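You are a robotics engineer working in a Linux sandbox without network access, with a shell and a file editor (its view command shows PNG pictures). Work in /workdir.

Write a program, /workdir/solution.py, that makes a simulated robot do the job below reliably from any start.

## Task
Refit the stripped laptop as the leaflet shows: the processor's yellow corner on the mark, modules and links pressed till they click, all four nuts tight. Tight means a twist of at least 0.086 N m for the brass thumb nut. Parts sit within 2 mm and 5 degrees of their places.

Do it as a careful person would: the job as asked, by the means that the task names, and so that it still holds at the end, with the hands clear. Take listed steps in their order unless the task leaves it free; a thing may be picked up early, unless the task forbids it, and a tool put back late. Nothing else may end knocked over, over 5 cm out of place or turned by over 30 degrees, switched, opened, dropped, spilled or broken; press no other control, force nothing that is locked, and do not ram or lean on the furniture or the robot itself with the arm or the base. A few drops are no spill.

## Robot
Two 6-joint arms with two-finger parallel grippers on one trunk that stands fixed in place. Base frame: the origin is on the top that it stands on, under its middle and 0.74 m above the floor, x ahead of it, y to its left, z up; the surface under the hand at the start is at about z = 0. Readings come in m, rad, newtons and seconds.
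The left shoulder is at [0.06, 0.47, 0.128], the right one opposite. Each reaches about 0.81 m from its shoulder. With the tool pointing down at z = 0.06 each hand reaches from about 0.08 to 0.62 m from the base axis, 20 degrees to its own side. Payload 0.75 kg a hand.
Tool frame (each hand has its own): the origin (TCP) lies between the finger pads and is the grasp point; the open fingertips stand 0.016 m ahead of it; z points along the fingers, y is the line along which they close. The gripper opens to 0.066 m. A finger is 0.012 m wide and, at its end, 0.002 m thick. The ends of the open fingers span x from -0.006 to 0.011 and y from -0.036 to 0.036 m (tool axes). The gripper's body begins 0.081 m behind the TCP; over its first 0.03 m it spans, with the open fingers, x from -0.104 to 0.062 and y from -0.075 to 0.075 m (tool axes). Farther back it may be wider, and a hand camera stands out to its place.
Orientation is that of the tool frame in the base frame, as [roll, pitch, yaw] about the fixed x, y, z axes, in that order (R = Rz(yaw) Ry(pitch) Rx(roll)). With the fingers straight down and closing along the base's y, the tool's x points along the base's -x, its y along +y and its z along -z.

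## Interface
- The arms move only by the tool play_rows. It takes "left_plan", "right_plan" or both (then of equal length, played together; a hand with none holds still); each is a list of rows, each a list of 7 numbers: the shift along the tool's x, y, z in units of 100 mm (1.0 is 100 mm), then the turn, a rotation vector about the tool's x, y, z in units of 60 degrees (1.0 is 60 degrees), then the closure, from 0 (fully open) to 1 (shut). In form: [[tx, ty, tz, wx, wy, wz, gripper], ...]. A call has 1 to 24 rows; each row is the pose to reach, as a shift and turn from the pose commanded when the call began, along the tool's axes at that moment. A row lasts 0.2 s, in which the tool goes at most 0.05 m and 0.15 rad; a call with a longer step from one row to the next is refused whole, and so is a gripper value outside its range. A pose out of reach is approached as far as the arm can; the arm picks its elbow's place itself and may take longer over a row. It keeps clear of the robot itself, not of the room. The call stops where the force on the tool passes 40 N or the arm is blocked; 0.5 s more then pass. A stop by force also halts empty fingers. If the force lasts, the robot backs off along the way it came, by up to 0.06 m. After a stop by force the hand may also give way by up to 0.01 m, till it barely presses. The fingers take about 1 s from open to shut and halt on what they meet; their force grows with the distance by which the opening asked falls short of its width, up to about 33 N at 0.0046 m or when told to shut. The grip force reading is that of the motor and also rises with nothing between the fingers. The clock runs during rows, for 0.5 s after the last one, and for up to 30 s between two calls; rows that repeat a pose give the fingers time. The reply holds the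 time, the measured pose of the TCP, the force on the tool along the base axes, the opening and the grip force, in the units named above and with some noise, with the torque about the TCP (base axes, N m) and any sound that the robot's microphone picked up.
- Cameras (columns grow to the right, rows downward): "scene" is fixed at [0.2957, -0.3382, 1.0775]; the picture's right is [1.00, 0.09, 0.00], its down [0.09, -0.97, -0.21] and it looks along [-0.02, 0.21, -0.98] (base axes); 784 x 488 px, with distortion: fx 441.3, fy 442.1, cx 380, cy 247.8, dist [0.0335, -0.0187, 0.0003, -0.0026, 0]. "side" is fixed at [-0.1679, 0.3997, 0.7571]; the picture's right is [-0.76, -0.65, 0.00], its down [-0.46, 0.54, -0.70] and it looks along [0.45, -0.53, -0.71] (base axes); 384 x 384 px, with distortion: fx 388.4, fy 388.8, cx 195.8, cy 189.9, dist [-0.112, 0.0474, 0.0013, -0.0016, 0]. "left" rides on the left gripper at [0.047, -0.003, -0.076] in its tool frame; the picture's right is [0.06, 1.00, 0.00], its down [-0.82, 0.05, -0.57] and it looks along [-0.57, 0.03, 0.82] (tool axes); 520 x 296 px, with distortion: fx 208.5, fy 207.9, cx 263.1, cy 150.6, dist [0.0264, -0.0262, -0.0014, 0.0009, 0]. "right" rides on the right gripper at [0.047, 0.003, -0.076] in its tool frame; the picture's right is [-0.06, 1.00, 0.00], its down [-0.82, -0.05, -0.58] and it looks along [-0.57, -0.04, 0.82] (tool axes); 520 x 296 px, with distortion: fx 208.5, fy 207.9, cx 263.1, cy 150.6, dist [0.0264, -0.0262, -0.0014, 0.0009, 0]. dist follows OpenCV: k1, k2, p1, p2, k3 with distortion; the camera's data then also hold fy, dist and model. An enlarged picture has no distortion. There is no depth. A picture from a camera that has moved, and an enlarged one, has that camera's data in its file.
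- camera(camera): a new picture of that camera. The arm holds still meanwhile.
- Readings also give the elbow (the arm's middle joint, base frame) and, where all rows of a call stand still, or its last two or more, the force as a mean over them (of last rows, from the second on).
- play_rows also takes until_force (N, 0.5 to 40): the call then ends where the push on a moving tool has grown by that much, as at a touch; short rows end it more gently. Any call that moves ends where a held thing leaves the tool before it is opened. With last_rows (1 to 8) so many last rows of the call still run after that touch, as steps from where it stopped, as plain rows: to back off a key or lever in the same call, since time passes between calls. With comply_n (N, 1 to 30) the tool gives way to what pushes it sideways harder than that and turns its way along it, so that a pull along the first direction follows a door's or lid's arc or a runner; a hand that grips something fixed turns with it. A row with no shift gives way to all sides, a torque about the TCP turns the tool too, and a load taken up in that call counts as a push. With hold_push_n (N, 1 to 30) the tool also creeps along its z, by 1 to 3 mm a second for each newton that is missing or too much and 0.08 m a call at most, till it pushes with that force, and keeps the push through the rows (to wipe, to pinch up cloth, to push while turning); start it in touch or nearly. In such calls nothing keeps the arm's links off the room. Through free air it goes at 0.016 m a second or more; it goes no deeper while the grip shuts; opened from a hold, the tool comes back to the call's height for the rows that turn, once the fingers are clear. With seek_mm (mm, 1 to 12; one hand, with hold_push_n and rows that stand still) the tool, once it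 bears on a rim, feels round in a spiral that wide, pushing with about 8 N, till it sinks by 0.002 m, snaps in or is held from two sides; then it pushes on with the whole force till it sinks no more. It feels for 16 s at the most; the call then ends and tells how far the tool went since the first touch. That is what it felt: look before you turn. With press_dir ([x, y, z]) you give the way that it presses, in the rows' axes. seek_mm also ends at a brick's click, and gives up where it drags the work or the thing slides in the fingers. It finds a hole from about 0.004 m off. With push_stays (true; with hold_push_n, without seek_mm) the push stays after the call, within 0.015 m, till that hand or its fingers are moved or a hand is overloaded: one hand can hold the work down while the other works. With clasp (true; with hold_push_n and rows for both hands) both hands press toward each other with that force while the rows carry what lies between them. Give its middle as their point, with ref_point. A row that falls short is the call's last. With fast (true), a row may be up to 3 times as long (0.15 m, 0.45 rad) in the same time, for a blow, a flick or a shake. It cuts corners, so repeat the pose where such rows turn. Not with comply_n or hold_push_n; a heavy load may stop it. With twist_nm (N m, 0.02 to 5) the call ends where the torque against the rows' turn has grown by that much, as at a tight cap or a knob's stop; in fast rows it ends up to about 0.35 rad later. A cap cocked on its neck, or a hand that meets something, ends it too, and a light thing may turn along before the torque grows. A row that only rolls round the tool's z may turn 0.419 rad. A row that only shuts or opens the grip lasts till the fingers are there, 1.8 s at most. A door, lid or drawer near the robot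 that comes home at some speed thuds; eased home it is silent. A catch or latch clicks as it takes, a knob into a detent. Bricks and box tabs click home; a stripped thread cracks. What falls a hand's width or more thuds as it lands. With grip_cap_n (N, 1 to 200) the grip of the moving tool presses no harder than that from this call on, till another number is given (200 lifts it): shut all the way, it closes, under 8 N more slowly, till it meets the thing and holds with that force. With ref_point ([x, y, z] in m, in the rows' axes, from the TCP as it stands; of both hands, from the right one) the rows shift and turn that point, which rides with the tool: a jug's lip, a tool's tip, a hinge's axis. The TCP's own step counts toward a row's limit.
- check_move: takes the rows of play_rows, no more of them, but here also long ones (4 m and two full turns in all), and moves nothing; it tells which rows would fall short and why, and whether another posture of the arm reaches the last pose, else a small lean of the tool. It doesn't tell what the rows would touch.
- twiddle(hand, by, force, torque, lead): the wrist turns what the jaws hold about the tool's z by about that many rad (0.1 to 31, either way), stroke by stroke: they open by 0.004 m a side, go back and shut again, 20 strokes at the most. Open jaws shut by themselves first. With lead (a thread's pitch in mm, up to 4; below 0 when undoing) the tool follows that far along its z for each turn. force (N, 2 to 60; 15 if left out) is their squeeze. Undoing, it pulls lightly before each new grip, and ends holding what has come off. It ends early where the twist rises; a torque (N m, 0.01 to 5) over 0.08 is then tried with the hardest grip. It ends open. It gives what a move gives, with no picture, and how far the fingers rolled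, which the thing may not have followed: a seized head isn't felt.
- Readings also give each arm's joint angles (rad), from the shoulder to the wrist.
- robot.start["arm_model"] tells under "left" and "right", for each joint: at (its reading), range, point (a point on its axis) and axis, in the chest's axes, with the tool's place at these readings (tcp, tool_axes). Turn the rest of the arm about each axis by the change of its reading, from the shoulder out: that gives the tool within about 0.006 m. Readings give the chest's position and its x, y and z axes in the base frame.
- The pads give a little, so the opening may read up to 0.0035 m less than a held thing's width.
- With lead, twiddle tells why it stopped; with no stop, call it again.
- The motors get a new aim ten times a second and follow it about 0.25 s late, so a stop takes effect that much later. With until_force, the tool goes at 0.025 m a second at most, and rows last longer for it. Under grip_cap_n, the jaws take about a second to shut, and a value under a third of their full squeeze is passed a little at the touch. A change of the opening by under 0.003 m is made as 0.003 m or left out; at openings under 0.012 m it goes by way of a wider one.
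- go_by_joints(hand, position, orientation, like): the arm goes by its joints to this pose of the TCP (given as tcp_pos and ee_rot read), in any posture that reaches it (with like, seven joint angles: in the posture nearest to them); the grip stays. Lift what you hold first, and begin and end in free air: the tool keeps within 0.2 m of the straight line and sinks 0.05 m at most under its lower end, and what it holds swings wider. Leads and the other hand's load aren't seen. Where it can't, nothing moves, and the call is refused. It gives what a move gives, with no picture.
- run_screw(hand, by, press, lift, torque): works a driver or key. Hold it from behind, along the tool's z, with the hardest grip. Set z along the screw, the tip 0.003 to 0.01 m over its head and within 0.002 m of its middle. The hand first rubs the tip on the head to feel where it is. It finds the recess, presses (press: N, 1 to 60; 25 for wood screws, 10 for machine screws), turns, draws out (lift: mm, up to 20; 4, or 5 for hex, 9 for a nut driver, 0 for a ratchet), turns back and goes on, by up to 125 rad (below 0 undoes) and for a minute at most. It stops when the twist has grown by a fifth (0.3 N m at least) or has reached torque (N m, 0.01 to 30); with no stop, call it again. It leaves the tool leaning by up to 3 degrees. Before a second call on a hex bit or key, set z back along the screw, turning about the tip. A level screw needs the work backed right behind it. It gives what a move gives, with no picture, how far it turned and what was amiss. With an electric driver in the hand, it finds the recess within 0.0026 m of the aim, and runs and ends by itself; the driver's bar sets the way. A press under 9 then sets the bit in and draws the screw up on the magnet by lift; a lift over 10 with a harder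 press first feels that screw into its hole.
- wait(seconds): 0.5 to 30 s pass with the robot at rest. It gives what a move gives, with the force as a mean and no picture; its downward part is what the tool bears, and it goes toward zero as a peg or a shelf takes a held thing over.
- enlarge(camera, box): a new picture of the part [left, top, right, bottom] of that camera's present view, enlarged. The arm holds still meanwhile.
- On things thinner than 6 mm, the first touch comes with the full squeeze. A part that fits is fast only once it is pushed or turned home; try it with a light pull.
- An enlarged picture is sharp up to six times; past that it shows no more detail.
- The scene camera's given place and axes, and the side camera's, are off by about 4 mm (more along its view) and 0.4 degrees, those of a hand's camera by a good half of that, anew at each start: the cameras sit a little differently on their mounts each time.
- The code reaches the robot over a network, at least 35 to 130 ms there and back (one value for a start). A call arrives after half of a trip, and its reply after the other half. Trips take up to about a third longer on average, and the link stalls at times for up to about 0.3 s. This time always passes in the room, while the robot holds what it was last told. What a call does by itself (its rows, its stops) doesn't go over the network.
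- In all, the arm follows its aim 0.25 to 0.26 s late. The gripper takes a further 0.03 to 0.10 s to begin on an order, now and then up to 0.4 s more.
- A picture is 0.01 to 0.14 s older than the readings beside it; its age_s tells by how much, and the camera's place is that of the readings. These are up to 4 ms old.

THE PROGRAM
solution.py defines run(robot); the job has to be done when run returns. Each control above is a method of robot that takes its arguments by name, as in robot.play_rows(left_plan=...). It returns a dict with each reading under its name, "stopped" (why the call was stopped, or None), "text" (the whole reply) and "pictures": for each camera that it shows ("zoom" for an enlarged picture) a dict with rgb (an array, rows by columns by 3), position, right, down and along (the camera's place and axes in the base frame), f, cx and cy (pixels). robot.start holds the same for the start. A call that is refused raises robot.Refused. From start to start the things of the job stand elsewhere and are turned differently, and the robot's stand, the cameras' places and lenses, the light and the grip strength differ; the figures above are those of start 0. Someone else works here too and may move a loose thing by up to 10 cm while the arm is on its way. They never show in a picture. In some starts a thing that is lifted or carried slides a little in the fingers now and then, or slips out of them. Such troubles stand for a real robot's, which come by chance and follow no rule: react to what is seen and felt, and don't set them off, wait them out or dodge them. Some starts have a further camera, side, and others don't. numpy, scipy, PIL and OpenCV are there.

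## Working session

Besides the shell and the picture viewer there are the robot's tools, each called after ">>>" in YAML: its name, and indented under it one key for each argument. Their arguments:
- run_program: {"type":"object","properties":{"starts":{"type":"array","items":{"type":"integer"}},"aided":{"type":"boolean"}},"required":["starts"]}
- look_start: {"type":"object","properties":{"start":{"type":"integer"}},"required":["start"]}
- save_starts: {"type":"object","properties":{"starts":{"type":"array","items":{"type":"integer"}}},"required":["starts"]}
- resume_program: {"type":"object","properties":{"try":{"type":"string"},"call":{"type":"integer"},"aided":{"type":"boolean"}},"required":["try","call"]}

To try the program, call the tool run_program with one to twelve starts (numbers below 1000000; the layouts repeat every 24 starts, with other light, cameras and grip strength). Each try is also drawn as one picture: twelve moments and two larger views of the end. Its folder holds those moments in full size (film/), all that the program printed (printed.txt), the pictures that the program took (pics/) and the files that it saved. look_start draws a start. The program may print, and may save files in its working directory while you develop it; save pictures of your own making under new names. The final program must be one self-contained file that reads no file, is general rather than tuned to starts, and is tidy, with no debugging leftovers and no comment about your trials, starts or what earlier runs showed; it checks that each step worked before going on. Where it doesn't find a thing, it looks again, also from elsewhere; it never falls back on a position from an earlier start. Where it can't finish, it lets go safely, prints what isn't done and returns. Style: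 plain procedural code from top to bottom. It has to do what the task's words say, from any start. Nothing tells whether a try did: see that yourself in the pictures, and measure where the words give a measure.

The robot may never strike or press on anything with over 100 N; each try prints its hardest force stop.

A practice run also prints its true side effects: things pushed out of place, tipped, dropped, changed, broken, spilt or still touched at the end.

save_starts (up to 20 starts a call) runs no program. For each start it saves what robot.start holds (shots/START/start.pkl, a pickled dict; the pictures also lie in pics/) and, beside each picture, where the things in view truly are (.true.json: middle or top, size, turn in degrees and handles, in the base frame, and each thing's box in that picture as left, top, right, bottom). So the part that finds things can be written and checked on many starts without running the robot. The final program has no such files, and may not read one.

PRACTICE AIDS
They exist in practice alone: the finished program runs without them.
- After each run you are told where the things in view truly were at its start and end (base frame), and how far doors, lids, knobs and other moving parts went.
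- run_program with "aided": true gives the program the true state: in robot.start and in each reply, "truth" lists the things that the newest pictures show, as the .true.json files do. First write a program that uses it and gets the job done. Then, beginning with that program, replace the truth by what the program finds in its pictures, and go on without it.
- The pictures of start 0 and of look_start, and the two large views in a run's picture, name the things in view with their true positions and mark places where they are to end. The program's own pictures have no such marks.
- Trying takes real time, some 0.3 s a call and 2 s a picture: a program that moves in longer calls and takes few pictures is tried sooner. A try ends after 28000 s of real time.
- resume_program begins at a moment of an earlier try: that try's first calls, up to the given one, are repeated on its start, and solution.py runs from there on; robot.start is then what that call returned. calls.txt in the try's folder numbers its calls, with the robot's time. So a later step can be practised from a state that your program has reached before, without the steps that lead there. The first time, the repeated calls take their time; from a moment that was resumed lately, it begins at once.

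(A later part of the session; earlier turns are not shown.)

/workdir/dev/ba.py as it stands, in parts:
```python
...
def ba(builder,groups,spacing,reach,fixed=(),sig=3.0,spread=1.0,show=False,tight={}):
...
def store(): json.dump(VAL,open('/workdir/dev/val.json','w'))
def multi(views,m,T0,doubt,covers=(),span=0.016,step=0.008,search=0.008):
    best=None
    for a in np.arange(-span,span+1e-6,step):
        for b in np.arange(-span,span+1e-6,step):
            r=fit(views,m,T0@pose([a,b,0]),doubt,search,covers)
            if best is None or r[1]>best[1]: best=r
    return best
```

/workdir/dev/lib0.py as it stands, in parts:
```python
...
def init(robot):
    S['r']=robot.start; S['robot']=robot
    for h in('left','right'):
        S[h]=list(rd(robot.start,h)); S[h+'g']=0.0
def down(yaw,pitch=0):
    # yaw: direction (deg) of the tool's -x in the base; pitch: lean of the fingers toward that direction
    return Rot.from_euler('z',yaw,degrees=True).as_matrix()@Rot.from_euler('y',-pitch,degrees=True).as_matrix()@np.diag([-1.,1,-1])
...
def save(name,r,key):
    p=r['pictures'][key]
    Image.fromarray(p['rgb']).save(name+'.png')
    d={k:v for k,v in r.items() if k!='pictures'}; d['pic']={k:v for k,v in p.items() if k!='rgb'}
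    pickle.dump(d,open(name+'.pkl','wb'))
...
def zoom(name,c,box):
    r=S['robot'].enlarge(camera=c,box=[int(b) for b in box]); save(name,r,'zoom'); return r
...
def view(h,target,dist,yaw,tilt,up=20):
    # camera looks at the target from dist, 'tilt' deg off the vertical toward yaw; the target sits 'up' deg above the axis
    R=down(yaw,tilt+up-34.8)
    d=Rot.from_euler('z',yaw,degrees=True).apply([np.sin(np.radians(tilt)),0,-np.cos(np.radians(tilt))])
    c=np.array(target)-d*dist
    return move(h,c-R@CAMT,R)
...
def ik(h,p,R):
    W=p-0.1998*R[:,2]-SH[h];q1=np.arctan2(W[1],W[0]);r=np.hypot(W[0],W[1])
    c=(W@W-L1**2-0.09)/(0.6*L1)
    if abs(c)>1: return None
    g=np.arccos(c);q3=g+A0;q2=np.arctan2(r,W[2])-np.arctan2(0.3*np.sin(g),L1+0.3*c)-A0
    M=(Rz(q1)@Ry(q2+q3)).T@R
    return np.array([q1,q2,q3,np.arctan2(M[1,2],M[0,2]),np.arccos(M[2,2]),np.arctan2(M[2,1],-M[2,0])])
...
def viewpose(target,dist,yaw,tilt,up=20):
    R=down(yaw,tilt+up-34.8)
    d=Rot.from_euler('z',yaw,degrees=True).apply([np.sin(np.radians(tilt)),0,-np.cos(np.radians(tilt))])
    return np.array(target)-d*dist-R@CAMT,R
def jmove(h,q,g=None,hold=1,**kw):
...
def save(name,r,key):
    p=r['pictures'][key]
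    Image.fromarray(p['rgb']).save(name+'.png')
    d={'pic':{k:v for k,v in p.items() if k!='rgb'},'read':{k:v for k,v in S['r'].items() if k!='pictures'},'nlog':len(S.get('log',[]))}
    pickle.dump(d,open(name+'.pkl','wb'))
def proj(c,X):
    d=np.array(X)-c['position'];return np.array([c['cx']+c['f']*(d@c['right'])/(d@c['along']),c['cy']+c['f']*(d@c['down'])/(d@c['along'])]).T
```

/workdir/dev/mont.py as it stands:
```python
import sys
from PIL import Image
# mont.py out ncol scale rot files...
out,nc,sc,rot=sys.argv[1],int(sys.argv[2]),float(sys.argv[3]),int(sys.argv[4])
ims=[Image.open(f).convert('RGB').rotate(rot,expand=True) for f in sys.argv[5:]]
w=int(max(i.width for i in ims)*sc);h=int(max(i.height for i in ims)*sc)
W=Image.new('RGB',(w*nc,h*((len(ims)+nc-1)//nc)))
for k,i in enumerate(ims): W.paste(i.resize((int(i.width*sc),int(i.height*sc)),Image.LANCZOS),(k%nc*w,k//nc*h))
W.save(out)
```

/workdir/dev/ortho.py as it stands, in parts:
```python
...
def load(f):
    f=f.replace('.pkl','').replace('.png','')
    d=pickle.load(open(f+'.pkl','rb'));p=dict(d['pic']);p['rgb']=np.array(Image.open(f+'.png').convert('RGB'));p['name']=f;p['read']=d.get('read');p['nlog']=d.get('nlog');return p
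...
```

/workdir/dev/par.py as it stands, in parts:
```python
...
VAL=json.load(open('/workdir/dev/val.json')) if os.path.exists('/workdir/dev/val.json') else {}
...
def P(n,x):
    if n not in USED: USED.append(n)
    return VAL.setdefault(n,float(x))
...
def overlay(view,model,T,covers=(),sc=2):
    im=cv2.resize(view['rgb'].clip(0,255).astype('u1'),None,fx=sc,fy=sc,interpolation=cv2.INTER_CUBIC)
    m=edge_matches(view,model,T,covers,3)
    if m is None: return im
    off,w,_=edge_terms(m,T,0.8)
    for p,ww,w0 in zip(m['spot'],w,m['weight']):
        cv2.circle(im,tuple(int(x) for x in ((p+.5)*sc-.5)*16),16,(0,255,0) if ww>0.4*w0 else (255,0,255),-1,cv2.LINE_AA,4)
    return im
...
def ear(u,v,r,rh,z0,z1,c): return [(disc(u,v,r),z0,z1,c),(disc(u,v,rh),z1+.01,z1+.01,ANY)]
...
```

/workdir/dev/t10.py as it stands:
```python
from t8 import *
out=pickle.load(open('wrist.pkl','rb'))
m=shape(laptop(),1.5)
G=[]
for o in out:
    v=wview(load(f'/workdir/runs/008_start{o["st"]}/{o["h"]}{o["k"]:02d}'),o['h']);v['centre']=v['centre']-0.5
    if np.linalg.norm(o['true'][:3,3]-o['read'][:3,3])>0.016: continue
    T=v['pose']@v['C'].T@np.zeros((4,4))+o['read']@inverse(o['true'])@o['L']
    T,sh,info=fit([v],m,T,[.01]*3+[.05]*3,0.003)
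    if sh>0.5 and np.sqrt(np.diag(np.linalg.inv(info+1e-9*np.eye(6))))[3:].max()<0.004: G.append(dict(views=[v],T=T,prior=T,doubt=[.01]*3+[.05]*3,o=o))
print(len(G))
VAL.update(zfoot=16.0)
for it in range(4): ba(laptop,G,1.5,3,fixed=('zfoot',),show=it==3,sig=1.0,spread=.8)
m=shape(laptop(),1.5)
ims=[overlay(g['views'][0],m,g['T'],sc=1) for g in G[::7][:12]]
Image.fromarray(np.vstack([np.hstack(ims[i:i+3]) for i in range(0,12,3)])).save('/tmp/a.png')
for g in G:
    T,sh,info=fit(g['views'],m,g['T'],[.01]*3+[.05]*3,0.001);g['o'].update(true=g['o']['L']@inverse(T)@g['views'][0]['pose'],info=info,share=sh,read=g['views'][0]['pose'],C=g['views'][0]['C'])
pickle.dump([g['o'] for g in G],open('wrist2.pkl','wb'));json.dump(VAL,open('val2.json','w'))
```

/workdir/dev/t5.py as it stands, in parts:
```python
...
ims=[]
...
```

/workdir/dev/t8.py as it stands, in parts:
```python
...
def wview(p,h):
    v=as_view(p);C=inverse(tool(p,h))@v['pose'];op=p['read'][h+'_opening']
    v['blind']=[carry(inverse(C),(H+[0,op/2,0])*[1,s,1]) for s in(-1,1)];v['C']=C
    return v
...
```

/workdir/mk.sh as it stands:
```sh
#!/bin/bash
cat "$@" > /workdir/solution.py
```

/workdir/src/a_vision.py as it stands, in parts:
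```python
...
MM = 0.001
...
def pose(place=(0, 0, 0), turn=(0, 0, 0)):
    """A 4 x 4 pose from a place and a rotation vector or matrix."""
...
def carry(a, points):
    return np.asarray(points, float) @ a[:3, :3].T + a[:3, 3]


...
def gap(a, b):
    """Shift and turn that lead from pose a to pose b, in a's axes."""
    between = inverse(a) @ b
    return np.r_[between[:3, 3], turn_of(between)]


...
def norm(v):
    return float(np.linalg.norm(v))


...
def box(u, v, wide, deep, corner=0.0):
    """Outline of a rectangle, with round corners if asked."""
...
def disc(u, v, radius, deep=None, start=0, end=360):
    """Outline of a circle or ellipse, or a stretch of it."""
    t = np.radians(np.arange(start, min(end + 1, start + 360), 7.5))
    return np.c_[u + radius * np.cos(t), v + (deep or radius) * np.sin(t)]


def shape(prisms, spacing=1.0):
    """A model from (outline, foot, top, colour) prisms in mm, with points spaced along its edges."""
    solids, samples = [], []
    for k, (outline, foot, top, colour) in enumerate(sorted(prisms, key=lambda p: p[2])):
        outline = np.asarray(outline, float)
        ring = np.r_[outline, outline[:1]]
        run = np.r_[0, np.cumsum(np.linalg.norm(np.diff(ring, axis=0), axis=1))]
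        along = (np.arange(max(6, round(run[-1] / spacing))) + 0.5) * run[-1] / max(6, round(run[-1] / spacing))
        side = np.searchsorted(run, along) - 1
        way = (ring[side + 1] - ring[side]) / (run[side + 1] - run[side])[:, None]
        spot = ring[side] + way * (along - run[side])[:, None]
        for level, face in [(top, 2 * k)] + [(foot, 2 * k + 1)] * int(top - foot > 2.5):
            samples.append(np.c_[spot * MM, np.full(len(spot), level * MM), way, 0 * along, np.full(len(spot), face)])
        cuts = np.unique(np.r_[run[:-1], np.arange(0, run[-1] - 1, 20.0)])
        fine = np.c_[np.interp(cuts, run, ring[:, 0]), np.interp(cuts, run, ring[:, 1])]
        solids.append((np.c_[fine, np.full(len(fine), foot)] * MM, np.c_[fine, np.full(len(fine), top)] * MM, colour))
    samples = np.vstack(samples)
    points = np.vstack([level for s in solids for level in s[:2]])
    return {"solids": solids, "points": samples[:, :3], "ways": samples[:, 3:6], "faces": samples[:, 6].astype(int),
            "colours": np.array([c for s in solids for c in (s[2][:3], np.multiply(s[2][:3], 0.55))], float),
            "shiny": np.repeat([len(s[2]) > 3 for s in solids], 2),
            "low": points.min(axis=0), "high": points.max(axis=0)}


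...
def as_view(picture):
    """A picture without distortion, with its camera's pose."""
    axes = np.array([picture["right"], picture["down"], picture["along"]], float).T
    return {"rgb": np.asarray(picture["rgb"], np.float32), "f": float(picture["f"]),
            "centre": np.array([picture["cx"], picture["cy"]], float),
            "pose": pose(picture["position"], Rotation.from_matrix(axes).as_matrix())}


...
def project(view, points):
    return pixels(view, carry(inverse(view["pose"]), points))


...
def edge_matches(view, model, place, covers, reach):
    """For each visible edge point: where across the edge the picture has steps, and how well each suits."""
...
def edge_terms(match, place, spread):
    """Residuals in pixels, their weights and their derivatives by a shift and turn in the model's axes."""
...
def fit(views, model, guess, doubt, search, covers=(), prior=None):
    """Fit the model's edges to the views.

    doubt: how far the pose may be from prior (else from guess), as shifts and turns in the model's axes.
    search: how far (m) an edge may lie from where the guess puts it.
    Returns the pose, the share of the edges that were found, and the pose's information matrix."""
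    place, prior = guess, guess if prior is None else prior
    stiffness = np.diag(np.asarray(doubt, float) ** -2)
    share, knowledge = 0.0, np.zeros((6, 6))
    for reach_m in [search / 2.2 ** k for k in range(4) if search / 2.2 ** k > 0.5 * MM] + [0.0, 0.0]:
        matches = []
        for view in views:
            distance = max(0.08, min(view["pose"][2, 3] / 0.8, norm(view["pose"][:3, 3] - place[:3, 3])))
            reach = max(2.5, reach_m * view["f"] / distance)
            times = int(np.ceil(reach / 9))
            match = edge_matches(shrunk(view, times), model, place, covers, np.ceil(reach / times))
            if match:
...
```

```bash
cd /workdir/dev && cp val2.json val.json && cat t5.py && cat > t12.py <<'EOF'
from t8 import *
import par
def sink():
    CU=(135,72,38);z0=P('H_z0',9.6);z=P('H_z1',12.6);v=P('H_bv',4);M=[(box(0,0,P('H_w',44),P('H_w',44),P('H_c',2)),z0,z,CU),(box(0,v,P('H_bw',44),P('H_bd',19),2),z,P('H_top',19),(40,41,44))]
    a,b,top,w=P('H_a',33),P('H_b',105),P('H_pv',42),P('H_pw',8.4)
    u=np.r_[22,np.linspace(a,b,13),P('H_e',146)];t=np.clip((u-a)/(b-a),0,1);c=v+(top-v)*t*t*(3-2*t);sl=(top-v)*6*t*(1-t)/(b-a);n=np.c_[-sl,1+0*sl]/np.hypot(sl,1)[:,None]*w/2;C=np.c_[u,c]
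    o=np.r_[C-n,(C+n)[::-1]]
    for s in(-1,1):
        M.append((o if s>0 else (o*[-1,1])[::-1],P('H_p0',12.6),P('H_p1',16),CU))
        M.append((box(s*P('H_fu',120),P('H_fv',42),P('H_fw',48),P('H_fd',9)),P('H_f0',0),P('H_p0',12.6)-.01,(30,30,32)))
        M.append((box(s*25,P('H_ev',-16),6,P('H_ad',8)),P('H_e0',9.6),P('H_e1',12.4)-.01,STEEL))
        M+=ear(s*P('H_eu',33),P('H_ev',-16),P('H_er',6.4),P('H_eh',2.4),P('H_e0',9.6),P('H_e1',12.4),STEEL)
    return M
def battery():
    t=P('B_t',13);M=[(box(0,0,P('B_w',188),P('B_d',54),P('B_c',2)),0,t,(52,52,55)),(box(0,0,P('B_lw',158),P('B_ld',44)),t+.02,t+.02,(175,175,172)),(box(0,P('B_rv',31.5),P('B_rw',22),P('B_rd',9)),P('B_r0',2),P('B_rz',5.6),RED)]
    for s in(-1,1):
        M+=ear(s*P('B_eu',101),0,P('B_er',6.5),P('B_eh',2.5),P('B_e0',9.6),P('B_e1',12.4),(52,52,55))
        M.append((box(s*94,0,8,P('B_ad',9)),P('B_e0',9.6),P('B_e1',12.4)-.01,(52,52,55)))
    return M
VAL.update(B_t=13,B_w=180,B_d=52,B_eu=101)
for name,b,T0,files in(('sink',sink,pose([.464-.0122,-.041,.008],[0,0,-np.pi/2]),[('left',f'011_start14/{k}') for k in('x4 w4 x5 w5 x6 w6 x7 w7'.split())]+[('right',f'007_start14/sink{k}') for k in('20_0 20_45 80_0 80_45'.split())]),
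                       ('bat',battery,pose([.474-.005,.259,.008],[0,0,-np.pi/2]),[('left',f'011_start14/{k}') for k in('x8 w8 x9 w9 x10 w10 x11 w11'.split())]+[('left',f'007_start14/bat{k}') for k in('0_0 0_45 -90_0 -90_45'.split())])):
    m=shape(b(),1.0);G=[]
    for h,f in files:
        p=load('/workdir/runs/'+f)
        if p['read'] is None: v=as_view(p)
        else: v=wview(p,h)
        v['centre']=v['centre']-.5
        T,sh,_=multi([v],m,T0,[.01]*3+[.04]*3,span=.016,step=.016,search=.012);print(f,round(sh,2),(gap(T0,T)*1e3).round(0))
        if sh>.4: G.append(dict(views=[v],T=T,prior=T,doubt=[.01]*3+[.05]*3))
    for it in range(5): ba(b,G,1.0,[8,6,4,3,3][it],fixed=('H_top','B_t'),show=it==4,sig=2,spread=.8)
    m=shape(b(),1.0);ims=[overlay(g['views'][0],m,g['T'],sc=1) for g in G];ims+=[ims[0]*0]*3
    Image.fromarray(np.vstack([np.hstack(ims[i:i+3]) for i in range(0,len(G),3)])).save(f'/tmp/{name}.png')
store()
EOF
time python3 t12.py
```

```text
from ba import *
SP=pickle.load(open('/tmp/sceneparts.pkl','rb'))
truth=json.load(open('/workdir/shots/14/pics/000_scene.true.json'))['things']
W={'fan':2,'spk':3,'cpu':4,'port':6,'ssd':9,'yl':13,'rl':14,'bat':7,'mem':10,'rad':12,'nut':15}
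import re
ims=[]
for name,b in PARTS.items():
    if 'blue' in name: continue
    G=[dict(views=VV,T=T,prior=T0,doubt=[.005,.005,.0005,.002,.002,.05]) for n,s,VV,T,T0,sh in SP if n==name]
    m=shape(b(),0.7);mid=(m['low']+m['high'])/2
    for key,i in W.items():
        t=truth[i]
        if t['name']!=name: continue
        for f in sorted(glob.glob(f'/workdir/runs/007_start14/{key}*[0-9].pkl')):
            v=as_view(load(f));T0=pose(t['centre'],[0,0,t['yaw']*DEG])@pose(-mid)
            L=likely_places(v,m,T0,0.03,np.radians([-6,-3,0,3,6]),1)
            if not L: continue
            d=[.01,.01,.01,.06,.06,.06]
            T,sh,_=fit([v],m,L[0][0],d,0.004)
            if sh>0.4: G.append(dict(views=[v],T=T,prior=L[0][0],doubt=d))
    print(name,len(G))
    for r in(9,7,5,4,3): ba(b,G,0.7,r,show=r==3,sig=1.0)
    m=shape(b(),0.5);g=G[-1];ims.append(cv2.resize(overlay(g['views'][-1],m,g['T'],sc=1),(520,296)))
    pickle.dump(G,open(f'/tmp/G_{b.__name__}.pkl','wb'))
store()
Image.fromarray(np.vstack([np.hstack(ims[k:k+3]) for k in range(0,12,3)])).save('/tmp/a.png')
011_start14/x4 0.65 [  4.   9.   4.  -5. -31.  26.]
011_start14/w4 0.62 [  3.   9.   4.  -7. -28.  25.]
011_start14/x5 0.67 [  2.  10.   6.  -6. -26.  27.]
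011_start14/w5 0.65 [ -0.  10.   7.  -7. -24.  31.]
011_start14/x6 0.68 [  1.   3.  -2. -21. -20.  14.]
011_start14/w6 0.75 [ -0.   3.  -1. -24. -15.  18.]
011_start14/x7 0.56 [  4.   2.   3. -22. -23.  16.]
011_start14/w7 0.61 [  4.   2.   3. -21. -20.  20.]
007_start14/sink20_0 0.6 [ -3.   3.   2. -23.   7. -90.]
007_start14/sink20_45 0.28 [  2.   3.  -1. -18.  39.   1.]
007_start14/sink80_0 0.61 [  1.   1.   1.   3.  13. -91.]
007_start14/sink80_45 0.37 [  9.   1.   5. -77.  45. -18.]
rms 0.251 max change 1.0
rms 0.243 max change 1.09
rms 0.23 max change 0.26
rms 0.221 max change 0.28
rms 0.223 max change 0.06
H_z0=10.29? H_z1=12.74 H_bv=4.05 H_w=43.99 H_c=2.87? H_bw=43.51 H_bd=19.43 H_a=31.77 H_b=98.14? H_pv=41.81? H_pw=9.03 H_e=145.64? H_p0=12.75 H_p1=16.25 H_fu=119.30? H_fv=42.76? H_fw=47.49? H_fd=9.62 H_f0=0.45? H_ev=-15.93 H_ad=8.10 H_e0=10.33? H_e1=12.81 H_eu=33.02 H_er=6.56 H_eh=2.37
011_start14/x8 0.55 [ -5.  -1.  -4.  -8. -17.  22.]
011_start14/w8 0.63 [ -6.  -1.  -4.  -7. -16.  24.]
011_start14/x9 0.59 [ -1.   2.  -1.  -2. -20.  24.]
011_start14/w9 0.64 [ -1.   2.  -1.  -1. -22.  22.]
011_start14/x10 0.68 [  7.  -0.  -3. -11. -23.  10.]
011_start14/w10 0.79 [  5.  -1.  -2. -12. -26.   9.]
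011_start14/x11 0.64 [  9.   1.   1.  10. -14.  10.]
011_start14/w11 0.78 [  7.   1.   2.   4. -50.   4.]
007_start14/bat0_0 0.65 [  7.   1.  -0.   9. -30.   3.]
007_start14/bat0_45 0.67 [ -1.  -1.  -2. -17. -23.  18.]
007_start14/bat-90_0 0.78 [  6.  -3.  -3.  -3. -39.   5.]
007_start14/bat-90_45 0.74 [  4.   4.   5.   8. -30.  20.]
rms 0.303 max change 3.49
rms 0.278 max change 0.95
rms 0.271 max change 0.39
rms 0.271 max change 0.26
rms 0.271 max change 0.11
B_w=181.94? B_d=51.01? B_c=1.76? B_lw=149.49? B_ld=40.09 B_rv=31.86 B_rw=21.90 B_rd=10.09 B_r0=1.59? B_rz=5.43 B_eu=100.28? B_er=6.42 B_eh=2.33 B_e0=10.21 B_e1=13.13 B_ad=9.82
real	0m31.222s
user	0m30.968s
sys	0m0.412s
```

```bash
cd /workdir && cat > dev/e5.py <<'EOF'
def run(robot):
    init(robot)
    jmove('right',ik('right',np.array([0.3,-0.45,0.25]),down(0)))
    for k,yaw in enumerate((0,-90)):
        jmove('left',ik('left',np.array([0.33,0.12,0.12]),down(yaw)),0.0)
        p,R=viewpose([0.33,0.12,0.22],0.33,90,80,18)
        jmove('right',ik('right',p,R));zoom(f'g{k}','right',[110,0,410,171])
        c=robot.start['pictures']['side'];u=proj(c,[0.33,0.12,0.22]);zoom(f's{k}','side',[u[0]-90,u[1]-90,u[0]+90,u[1]+90])
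    jmove('left',ik('left',np.array([0.3,0.45,0.25]),down(0)))
    for k,(t,d,yaw,tilt) in enumerate((([.58,-.24,.14],.36,60,80),([.58,-.1,.14],.42,30,70))):
        p,R=viewpose(t,d,yaw,tilt,5);jmove('right',ik('right',p,R));zoom(f'l{k}','right',[0,0,520,296])
    jmove('right',ik('right',np.array([0.3,-0.45,0.25]),down(0)))
    zoom('sc','scene',[0,0,784,488]);zoom('sd','side',[0,0,384,384])
EOF
./mk.sh dev/lib0.py dev/e5.py
```

```text
(no output)
```

>>> run_program:
  starts: [14]
  aided: true

```text
start 14: the program ran to its end; ended at 26 s after 17 calls; force stops 0; side effects: none; picture: runs/014_start14/film.png
truly, at the start (base frame, m): blower fan middle [0.352, 0.205, 0.014], turned -77.0 degrees; blue marked speaker middle [0.22, 0.239, 0.014], turned -63.0 degrees; blower fan middle [0.398, -0.259, 0.014], turned 100.0 degrees; red marked speaker middle [0.236, -0.256, 0.014], turned 9.0 degrees; processor middle [0.381, -0.356, 0.017], turned -90.0 degrees; copper heat sink middle [0.464, -0.041, 0.017], turned -90.0 degrees; purple port board middle [0.306, -0.355, 0.02], turned -90.0 degrees; flat battery middle [0.474, 0.259, 0.015], turned -90.0 degrees; memory module middle [0.393, 0.289, 0.018], turned -90.0 degrees; solid state drive middle [0.473, -0.281, 0.019], turned -90.0 degrees; memory module middle [0.331, 0.289, 0.018], turned -90.0 degrees; solid state drive middle [0.473, -0.396, 0.019], turned -90.0 degrees; radio card middle [0.269, 0.289, 0.018], turned -90.0 degrees; yellow link middle [0.54, -0.415, 0.004], turned 18.0 degrees; red link middle [0.239, -0.453, 0.012], turned -34.0 degrees; brass thumb nut middle [0.159, 0.063, 0.005], turned -5.0 degrees
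truly, at the end (base frame, m): blower fan middle [0.352, 0.205, 0.014], turned -77.0 degrees; blue marked speaker middle [0.22, 0.239, 0.014], turned -63.0 degrees; blower fan middle [0.398, -0.259, 0.014], turned 100.0 degrees; red marked speaker middle [0.236, -0.256, 0.014], turned 9.0 degrees; processor middle [0.381, -0.356, 0.017], turned -90.0 degrees; copper heat sink middle [0.464, -0.041, 0.017], turned -90.0 degrees; purple port board middle [0.306, -0.355, 0.02], turned -90.0 degrees; flat battery middle [0.474, 0.259, 0.015], turned -90.0 degrees; memory module middle [0.393, 0.289, 0.018], turned -90.0 degrees; solid state drive middle [0.473, -0.281, 0.019], turned -90.0 degrees; memory module middle [0.331, 0.289, 0.018], turned -90.0 degrees; solid state drive middle [0.473, -0.396, 0.019], turned -90.0 degrees; radio card middle [0.269, 0.289, 0.018], turned -90.0 degrees; yellow link middle [0.54, -0.415, 0.004], turned 18.0 degrees; red link middle [0.239, -0.453, 0.012], turned -34.0 degrees; brass thumb nut middle [0.159, 0.063, 0.005], turned -5.0 degrees
```

```bash
cd /workdir; d=$(ls -d runs/*| tail -1); python3 dev/mont.py /tmp/a.png 2 1 180 $d/g0.png $d/g1.png $d/l0.png $d/l1.png; python3 dev/mont.py /tmp/b.png 2 1 0 $d/s0.png $d/s1.png $d/sc.png $d/sd.png
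```

```text
(no output)
```

View /tmp/a.png

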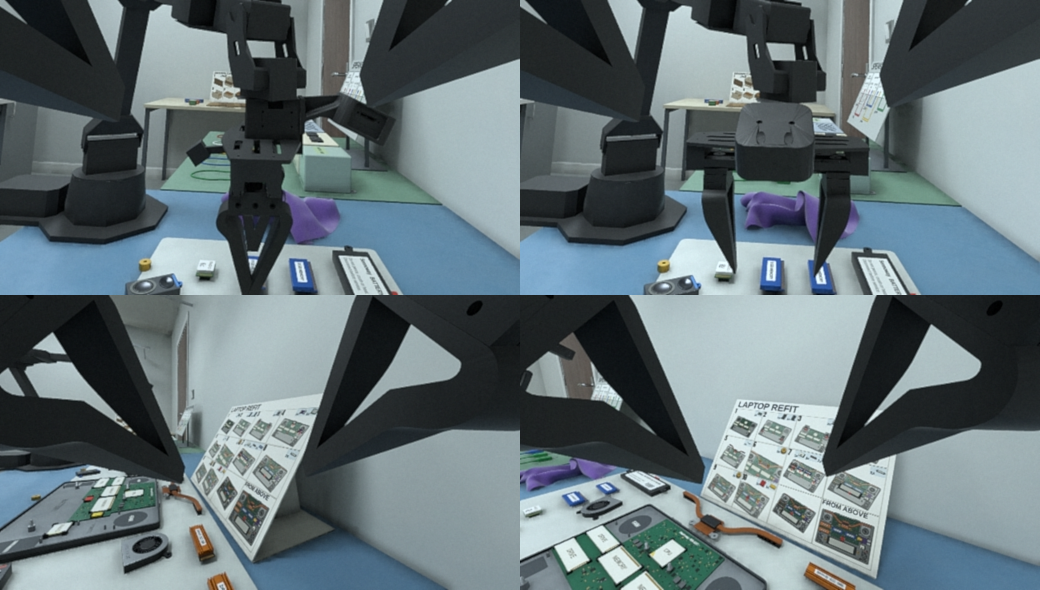

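View /tmp/b.png

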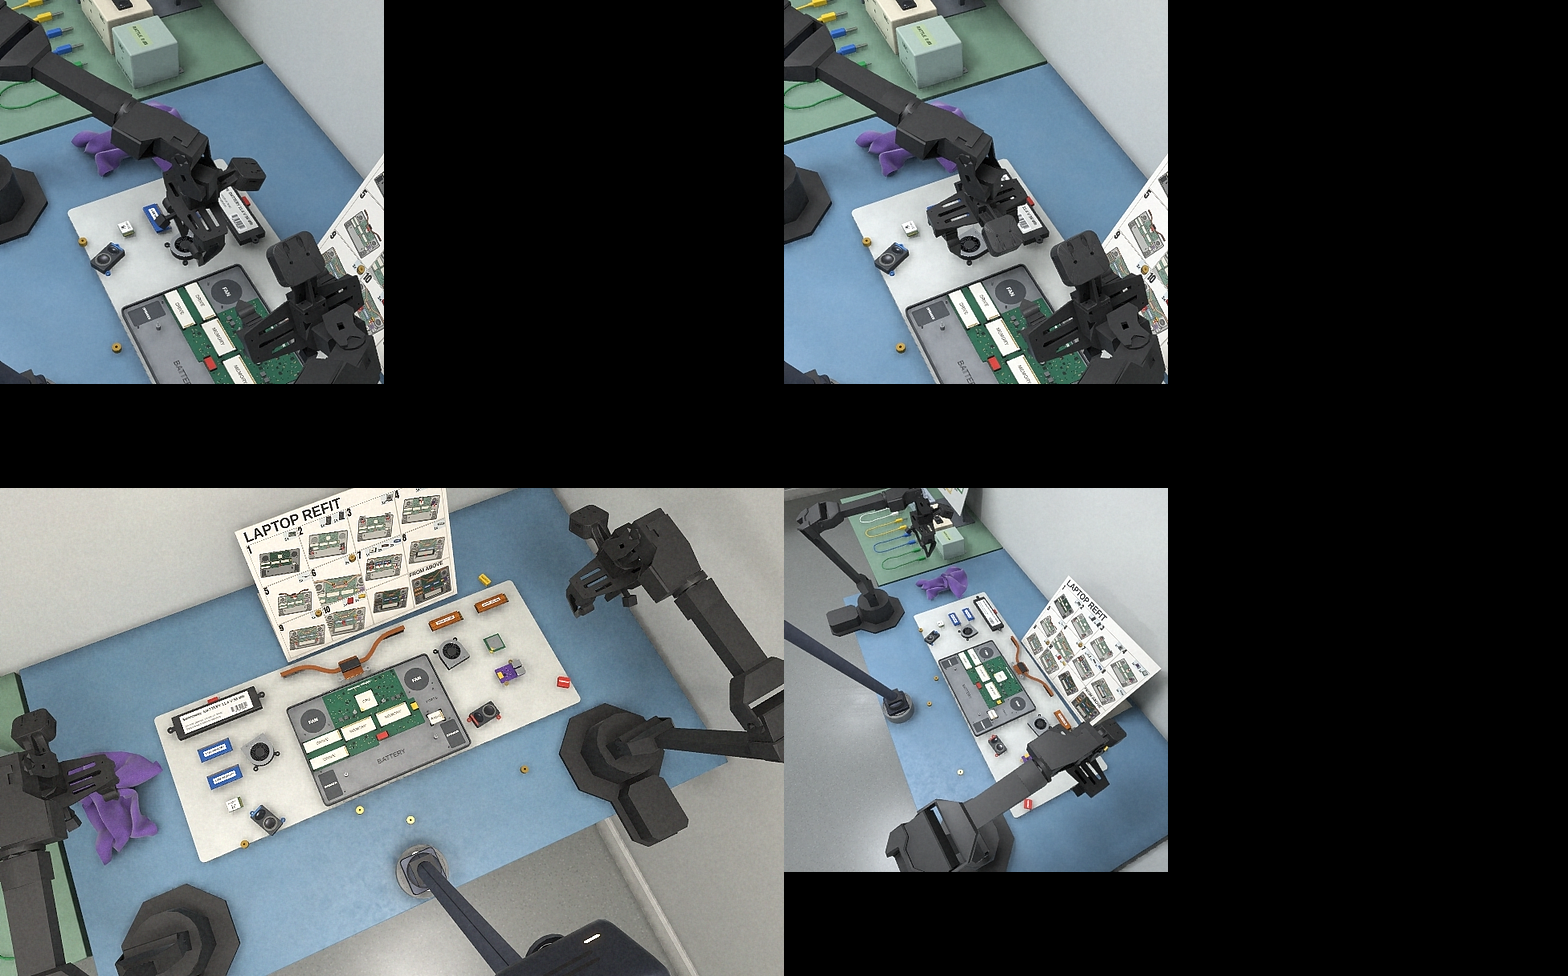

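```bash
cd /workdir/dev && python3 - <<'EOF'
from ba import *
np.set_printoptions(precision=3,suppress=True)
A=as_view(load('../runs/014_start14/sc'));B=as_view(load('../runs/014_start14/sd'))
def ray(v,p): return v['pose'][:3,3],v['pose'][:3,:3]@np.r_[(np.array(p)-v['centre'])/v['f'],1]
def tri(a,b):
    (o1,d1),(o2,d2)=ray(A,a),ray(B,b);t=np.linalg.lstsq(np.c_[d1,-d2],o2-o1,rcond=None)[0];return o1+d1*t[0],o2+d2*t[1]
def gr(v,p): o,d=ray(v,p);return o-d*o[2]/d[2]
print(tri((236,44),(283,89)),tri((287,173),(229,143)))
print('foot',gr(A,(287,173)),gr(A,(457,109)),gr(B,(229,143)),gr(B,(309,237)))
print('wall',gr(A,(22,183)),gr(A,(250,101)),gr(A,(550,2)))
print('back edge',gr(A,(400,408)),gr(A,(730,275)),'right',gr(A,(600,75)))
import pickle
for s in(0,6,21,3):
    v=as_view(pickle.load(open(f'../shots/{s}/start.pkl','rb'))['pictures']['scene']);im=v['rgb'].astype('u1').copy()
    sh={0:-.1,6:-.05,21:.05}.get(s,0)
    P=project(v,[[.53,.12+sh,0],[.53,-.28+sh,0],[.65,-.28+sh,.26],[.65,.12+sh,.26]]);cv2.polylines(im,[P.astype('i4')],True,(255,0,0))
    Image.fromarray(im).save(f'/tmp/l{s}.png')
EOF
python3 mont.py /tmp/a.png 2 1 0 /tmp/l0.png /tmp/l6.png /tmp/l21.png /tmp/l3.png
```

```text
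(array([0.677, 0.09 , 0.259]), array([0.672, 0.091, 0.254])) (array([0.493, 0.093, 0.073]), array([0.486, 0.093, 0.069]))
foot [0.529 0.093 0.   ] [ 0.525 -0.325  0.   ] [0.52  0.143 0.   ] [ 0.564 -0.331  0.   ]
wall [0.739 0.638 0.   ] [0.735 0.107 0.   ] [ 0.704 -0.667  0.   ]
back edge [-0.026  0.066  0.   ] [-0.058 -0.677  0.   ] right [ 0.473 -0.674  0.   ]
```

View /tmp/a.png

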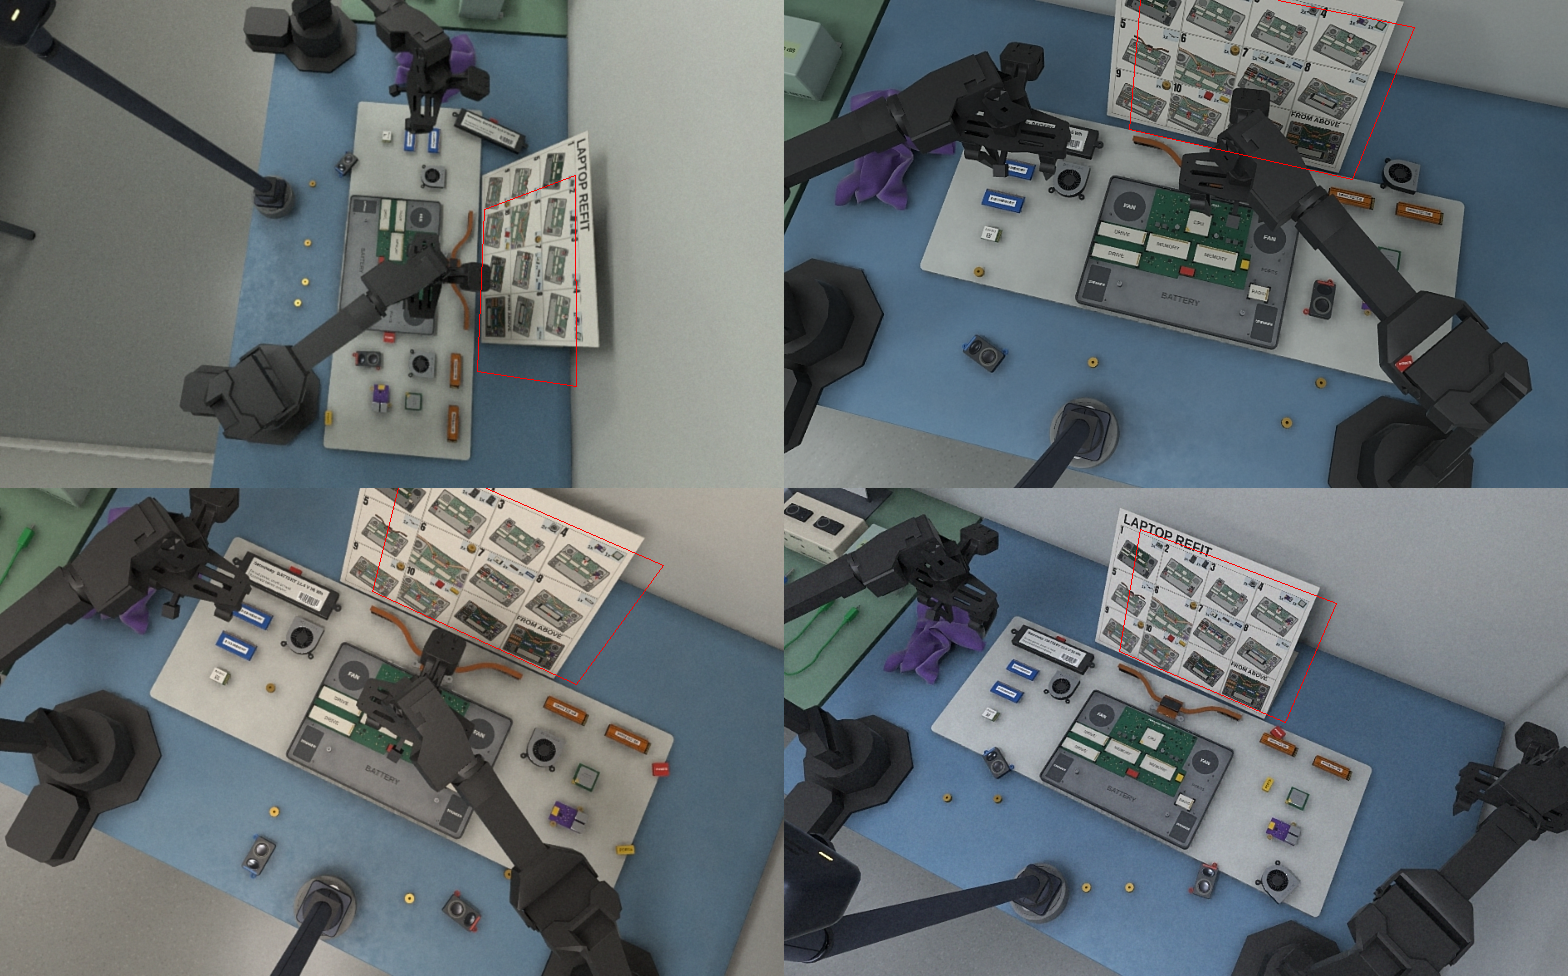

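```bash
cd /workdir
python3 - <<'EOF'
s=open('src/a_vision.py').read()
old=s[s.index('def shape(prisms'):s.index('    samples = np.vstack(samples)')]
new='''def shape(prisms, spacing=1.0):
    """A model from (outline, foot, top, colour) prisms in mm, with points spaced along its edges.

    A colour with a fourth number is that of a shiny face, which may look like anything."""
    solids, samples = [], []
    for k, (outline, foot, top, colour) in enumerate(sorted(prisms, key=lambda p: p[2])):
        ring = np.pad(np.r_[outline, outline[:1]], [(0, 0), (0, 3 - len(outline[0]))]).astype(float)
        run = np.r_[0, np.cumsum(np.linalg.norm(np.diff(ring, axis=0), axis=1))]
        count = max(6, round(run[-1] / spacing))
        along = (np.arange(count) + 0.5) * run[-1] / count
        side = np.searchsorted(run, along) - 1
        way = (ring[side + 1] - ring[side]) / (run[side + 1] - run[side])[:, None]
        spot = ring[side] + way * (along - run[side])[:, None]
        for level, face in [(top, 2 * k)] + [(foot, 2 * k + 1)] * int(top - foot > 2.5):
            samples.append(np.c_[(spot + [0, 0, level]) * MM, way, np.full(count, face)])
        cuts = np.unique(np.r_[run[:-1], np.arange(0, run[-1] - 1, 20.0)])
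        fine = np.array([np.interp(cuts, run, axis) for axis in ring.T]).T
        solids.append(((fine + [0, 0, foot]) * MM, (fine + [0, 0, top]) * MM, colour))
'''
s=s.replace(old,new)
s=s.replace('''"centre": np.array([picture["cx"], picture["cy"]], float),''','''"centre": np.array([picture["cx"], picture["cy"]], float) - 0.5,''')
s=s.replace('''    doubt: how far the pose may be from prior (else from guess), as shifts and turns in the model's axes.
''','''    doubt: how far the pose may be from prior (else from guess), as shifts and turns in the model's axes,
    or as their covariance.
''')
s=s.replace('''    stiffness = np.diag(np.asarray(doubt, float) ** -2)
''','''    stiffness = np.linalg.inv(doubt if np.ndim(doubt) == 2 else np.diag(np.square(doubt)))
''')
open('src/a_vision.py','w').write(s)
EOF
sed -i "s/v\['centre'\]=v\['centre'\]-0\?\.5/pass/" dev/t10.py dev/t12.py
cat > src/b_models.py <<'EOF'


# ------------------------------------------------------------------ what the things look like
# Lengths are in mm. u runs to the right and v away from the reader of the leaflet; a part's foot is at height 0.

GREY, DARK, BLACK, WHITE = (115, 116, 124), (58, 60, 64), (30, 30, 33), (200, 198, 195)
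GREEN, RED, BLUE, YELLOW, COPPER = (38, 86, 62), (180, 52, 50), (45, 90, 160), (200, 165, 40), (145, 78, 38)
STEEL, BRASS = (140, 140, 150, 1), (180, 140, 50, 1)
FLOOR, BOARD, SOCKET, BOSS, STUD_TIP = 16.0, 18.5, 21.6, 25.6, 35.6
SINK_STUDS, BATTERY_STUDS = [(33, 46), (-33, 46)], [(101, -70), (-101, -70)]


def decal(outline, height, colour, layer=1):
    return outline, height + 0.02 * layer, height + 0.02 * layer, colour


def ear(u, v, radius, hole, foot, top, colour):
    return [(disc(u, v, radius), foot, top, colour), decal(disc(u, v, hole), top, STEEL)]


def laptop_prisms():
    outer, inner = box(0, 0, 329.8, 227.8, 8.5), box(0, 0, 324.1, 222.1, 5.8)
    board = [(84, 110), (-84, 110), (-84, 30), (-161, 30), (-161, -38), (-12, -38), (-12, -31), (96, -31), (96, 30),
             (84, 30)]
    prisms = [(inner, FLOOR, FLOOR, GREY), (np.r_[outer, outer[:1], inner[:1], inner[::-1]], FLOOR, 20.9, DARK),
              (np.array(board), FLOOR, BOARD, GREEN), (box(0, -23, 22.2, 12), BOARD, SOCKET, RED),
              (box(89, 11, 12, 14.2), BOARD, SOCKET, YELLOW), (box(120, -31, 30.1, 22.1), FLOOR, SOCKET, WHITE),
              (box(0, 62, 37.6, 37.6), BOARD, SOCKET, WHITE)]
    for side in (-1, 1):
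        prisms += [decal(disc(120 * side, 66, 27), FLOOR, DARK), decal(box(138 * side, -76, 34, 58, 3), FLOOR, DARK),
                   (box(40 * side, 11, 68.1, 30.1), BOARD, SOCKET, WHITE),
                   (box(-119, 19 * side - 4, 78.1, 22.1), BOARD, SOCKET, WHITE)]
        prisms += [(box(u * side, 44, 7.8, 7.8, 1), BOARD, 21.4, (85, 85, 88)) for u in (54, 66)]
    for u, v in SINK_STUDS + BATTERY_STUDS:
        prisms += [(disc(u, v, 4), BOARD if v > 0 else FLOOR, BOSS, STEEL), (disc(u, v, 1.8), BOSS, 34.0, STEEL)]
    return prisms


def speaker_prisms(side, mark):
    return [(box(0, 0, 33.7, 57.5, 2.6), 0, 12, DARK), decal(box(0, 26.5, 26, 2.8), 12, mark),
            decal(disc(0, -11.2, 14.6), 12, (85, 87, 82)), decal(disc(0, -11.2, 11.5), 12, (35, 35, 38, 1), 2),
            decal(disc(0, 16, 12.5, 8.8), 12, (35, 35, 38, 1)),
            *ear(8 * side, 33, 4.6, 2, 0, 3.1, mark), *ear(-21 * side, -24, 4.6, 2, 0, 3.1, mark)]


def fan_prisms():
    return [(np.r_[[(28, 31), (-28, 31)], disc(0, 0, 28, start=180)], 0, 12, STEEL), decal(disc(0, 0, 20), 12, BLACK),
            *ear(27, -22, 5, 2, 0, 3.1, (42, 42, 45)), *ear(-27, -22, 5, 2, 0, 3.1, (42, 42, 45))]


def port_prisms():
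    return [(box(0, 0, 58, 34, 1.5), 0, 2.6, (85, 48, 135)), (box(-24, 0, 9, 14), 2.6, 5.4, YELLOW),
            (box(19, 9, 19.8, 14.3), 2.6, 9.8, STEEL), (box(19, -9, 19.8, 14.3), 2.6, 9.8, STEEL),
            *ear(13, 21, 4.8, 2, 0, 2.62, BRASS), *ear(-19, -21, 4.8, 2, 0, 2.62, BRASS)]


def processor_prisms():
    corner = np.array([(0, 0), (7.4, 0), (0, 7.4)])
    return [(box(0, 0, 37.6, 37.6), 0, 1.3, GREEN), (box(0, 0, 29.9, 29.9, 2.5), 1.3, 4.3, STEEL),
            decal(corner - 18.4, 1.3, YELLOW), decal(corner - 14.05, 4.3, YELLOW)]


def sink_prisms():
    u = np.r_[22, np.linspace(32, 98, 13), 146]
    t = np.clip((u - 32) / 66, 0, 1)
    middle, slope = np.c_[u, 4 + 38 * t * t * (3 - 2 * t)], 38 * 6 * t * (1 - t) / 66
    aside = 4.5 * np.c_[-slope, np.ones(len(u))] / np.hypot(slope, 1)[:, None]
    pipe = np.r_[middle - aside, (middle + aside)[::-1]]
    prisms = [(box(0, 0, 44, 44, 2.8), 9.9, 12.3, COPPER), (box(0, 4, 43.6, 19.5, 2), 12.3, 18.6, (40, 41, 44)),
              (pipe, 12.3, 15.8, COPPER), ((pipe * [-1, 1])[::-1], 12.3, 15.8, COPPER)]
    for side in (-1, 1):
        prisms += [(box(119.5 * side, 42.5, 47.5, 9.6), 0, 12.2, BLACK), (box(25 * side, -16, 6, 8), 9.9, 12.35, STEEL),
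                   *ear(33 * side, -16, 6.5, 2.4, 9.9, 12.4, STEEL)]
    return prisms


def radio_prisms():
    return [(box(0, 0, 30, 22), 0, 1.2, GREEN), decal(box(13, 0, 3.4, 18.7), 1.2, BRASS),
            (box(-2.2, 0, 23.9, 20.9, 1.2), 1.2, 4.9, WHITE), decal(box(-2.2, -3.9, 7.9, 7.9), 4.9, (100, 100, 100))]


def drive_prisms():
    return [(box(0, 0, 78, 22), 0, 1.2, (38, 38, 40)), decal(box(37, 0, 3.3, 18.8), 1.2, BRASS),
            (box(-3, 0, 69.3, 22), 1.2, 8, (160, 92, 35)), decal(box(-3, 0, 44.1, 7.1), 8, WHITE)]


def memory_prisms():
    return [(box(0, 0, 68, 30), 0, 1.2, BLUE), decal(box(0, 13, 63, 3.4), 1.2, (130, 120, 110, 1)),
            (box(0, -2.3, 65.5, 24.8, 0.5), 1.2, 5.1, BLUE), decal(box(0, -2, 46, 11.1), 5.1, WHITE)]


def battery_prisms():
    prisms = [(box(0, 0, 183.2, 51.4, 1.8), 0, 13, (52, 52, 55)), decal(box(0, 0, 150.5, 40.3), 13, (175, 175, 172)),
              (box(0, 32, 22, 10), 1.6, 5.5, RED)]
    for side in (-1, 1):
        prisms += [(box(94.5 * side, 0, 7, 9.8), 10.1, 12.9, (52, 52, 55)),
                   *ear(101 * side, 0, 6.5, 2.4, 10.1, 12.95, (52, 52, 55))]
    return prisms


def link_prisms(wide, deep, colour, letter, ink):
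    """A link, with the letter O of its print, which tells its ends apart."""
    u, v, radius = letter
    return [(box(0, 0, wide, deep, 1.4), 0, 8, colour), decal(disc(u, v, radius), 8, ink),
            decal(disc(u, v, radius - 0.82), 8, colour, 2)]


def nut_prisms():
    return [(disc(0, 0, 7.5), 0, 9, BRASS), decal(disc(0, 0, 2.3), 9, (50, 45, 35))]


def fingertips(opening):
    """The outline of the fingers as the hand camera sees it, before a brighter ground, in the tool's frame."""
    right = np.array([(-0.1, 38.6, -4), (7.8, 1.3, 16), (7.5, 0, 16), (-2.5, 0, 16), (-16.7, 4.1, -24), (-30, 45, -24)])
    right = right + [0, opening / MM / 2, 0]
    return shape([(box(0, 0, 2000, 2000) @ np.eye(2, 3) + [0, 0, 100], -0.01, -0.01, GREY), (right[::-1], 0, 0, BLACK),
                  (right * [1, -1, 1], 0, 0, BLACK)], 0.4)


FINGER_BULK = MM * np.array([(-3, -0.3, 17), (8.5, -0.3, 17), (8.5, 2.5, 17), (-3, 2.5, 17), (-22, 1, -35), (22, 1, -35),
                             (23, 26, -22), (27, 29, -36), (-22, 40, -35), (30, 1, -60), (30, 40, -60), (-22, 1, -60)])
EOF
cat > dev/lib.py <<'EOF'
import sys,glob,pickle,json
from PIL import Image
exec(''.join(open(f).read() for f in sorted(glob.glob('/workdir/src/[a-y]_*.py'))))
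np.set_printoptions(precision=2,suppress=True,linewidth=200)
def load(f):
    f=f.replace('.pkl','').replace('.png','')
    d=pickle.load(open(f+'.pkl','rb'));p=dict(d['pic']);p['rgb']=np.array(Image.open(f+'.png').convert('RGB'));p['name']=f;p['read']=d.get('read');return p
def overlay(view,model,T,covers=(),sc=1,im=None):
    if im is None: im=cv2.resize(view['rgb'].clip(0,255).astype('u1'),None,fx=sc,fy=sc,interpolation=cv2.INTER_CUBIC)
    m=edge_matches(view,model,T,covers,3)
    if m is None: return im
    off,w,_=edge_terms(m,T,0.8)
    for p,ww,w0 in zip(m['spot'],w,m['weight']):
        cv2.circle(im,tuple(int(x) for x in ((p+.5)*sc-.5)*16),12,(0,255,0) if ww>0.4*w0 else (255,0,255),-1,cv2.LINE_AA,4)
    return im
def sheet(ims,n,f='/tmp/a.png',size=None):
    if size: ims=[cv2.resize(i,None,fx=min(size[0]/i.shape[1],size[1]/i.shape[0]),fy=min(size[0]/i.shape[1],size[1]/i.shape[0]),interpolation=cv2.INTER_AREA) for i in ims]
    h=max(i.shape[0] for i in ims);w=max(i.shape[1] for i in ims);W=np.zeros((h*((len(ims)+n-1)//n),w*n,3),'u1')
    for k,i in enumerate(ims): W[k//n*h:k//n*h+i.shape[0],k%n*w:k%n*w+i.shape[1]]=i
    Image.fromarray(W).save(f)
EOF
cat > dev/t13.py <<'EOF'
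from lib import *
import time
ims=[]
for h in('left','right'):
    for g in(0,0.3,0.6,0.9):
        p=load(f'/workdir/runs/009_start14/{h}_t{g}');v=as_view(p);T=pose(p['read'][h+'_tcp_pos'],Rotation.from_euler('xyz',p['read'][h+'_ee_rot']).as_matrix())
        t=time.time();m=fingertips(p['read'][h+'_opening']);F,sh,info=fit([v],m,T,[.003]*3+[.0001]*3,.006);print(h,g,round(sh,2),gap(T,F)*1e3,time.time()-t)
        im=overlay(v,m,F)
        for s in(-1,1):
            Q=project(v,carry(F,(FINGER_BULK+[0,p['read'][h+'_opening']/2,0])*[1,s,1]));cv2.polylines(im,[cv2.convexHull(Q.astype('i4'))],True,(255,0,0))
        ims.append(im)
sheet(ims,3)
EOF
cd dev && python3 t13.py
```

```text
left 0 0.0 [0. 0. 0. 0. 0. 0.] 0.023662328720092773
left 0.3 0.0 [0. 0. 0. 0. 0. 0.] 0.015495061874389648
left 0.6 0.0 [0. 0. 0. 0. 0. 0.] 0.019919395446777344
left 0.9 0.0 [0. 0. 0. 0. 0. 0.] 0.014824628829956055
right 0 0.0 [0. 0. 0. 0. 0. 0.] 0.015317916870117188
right 0.3 0.0 [0. 0. 0. 0. 0. 0.] 0.01695847511291504
right 0.6 0.0 [0. 0. 0. 0. 0. 0.] 0.014849185943603516
right 0.9 0.0 [0. 0. 0. 0. 0. 0.] 0.01449131965637207
```

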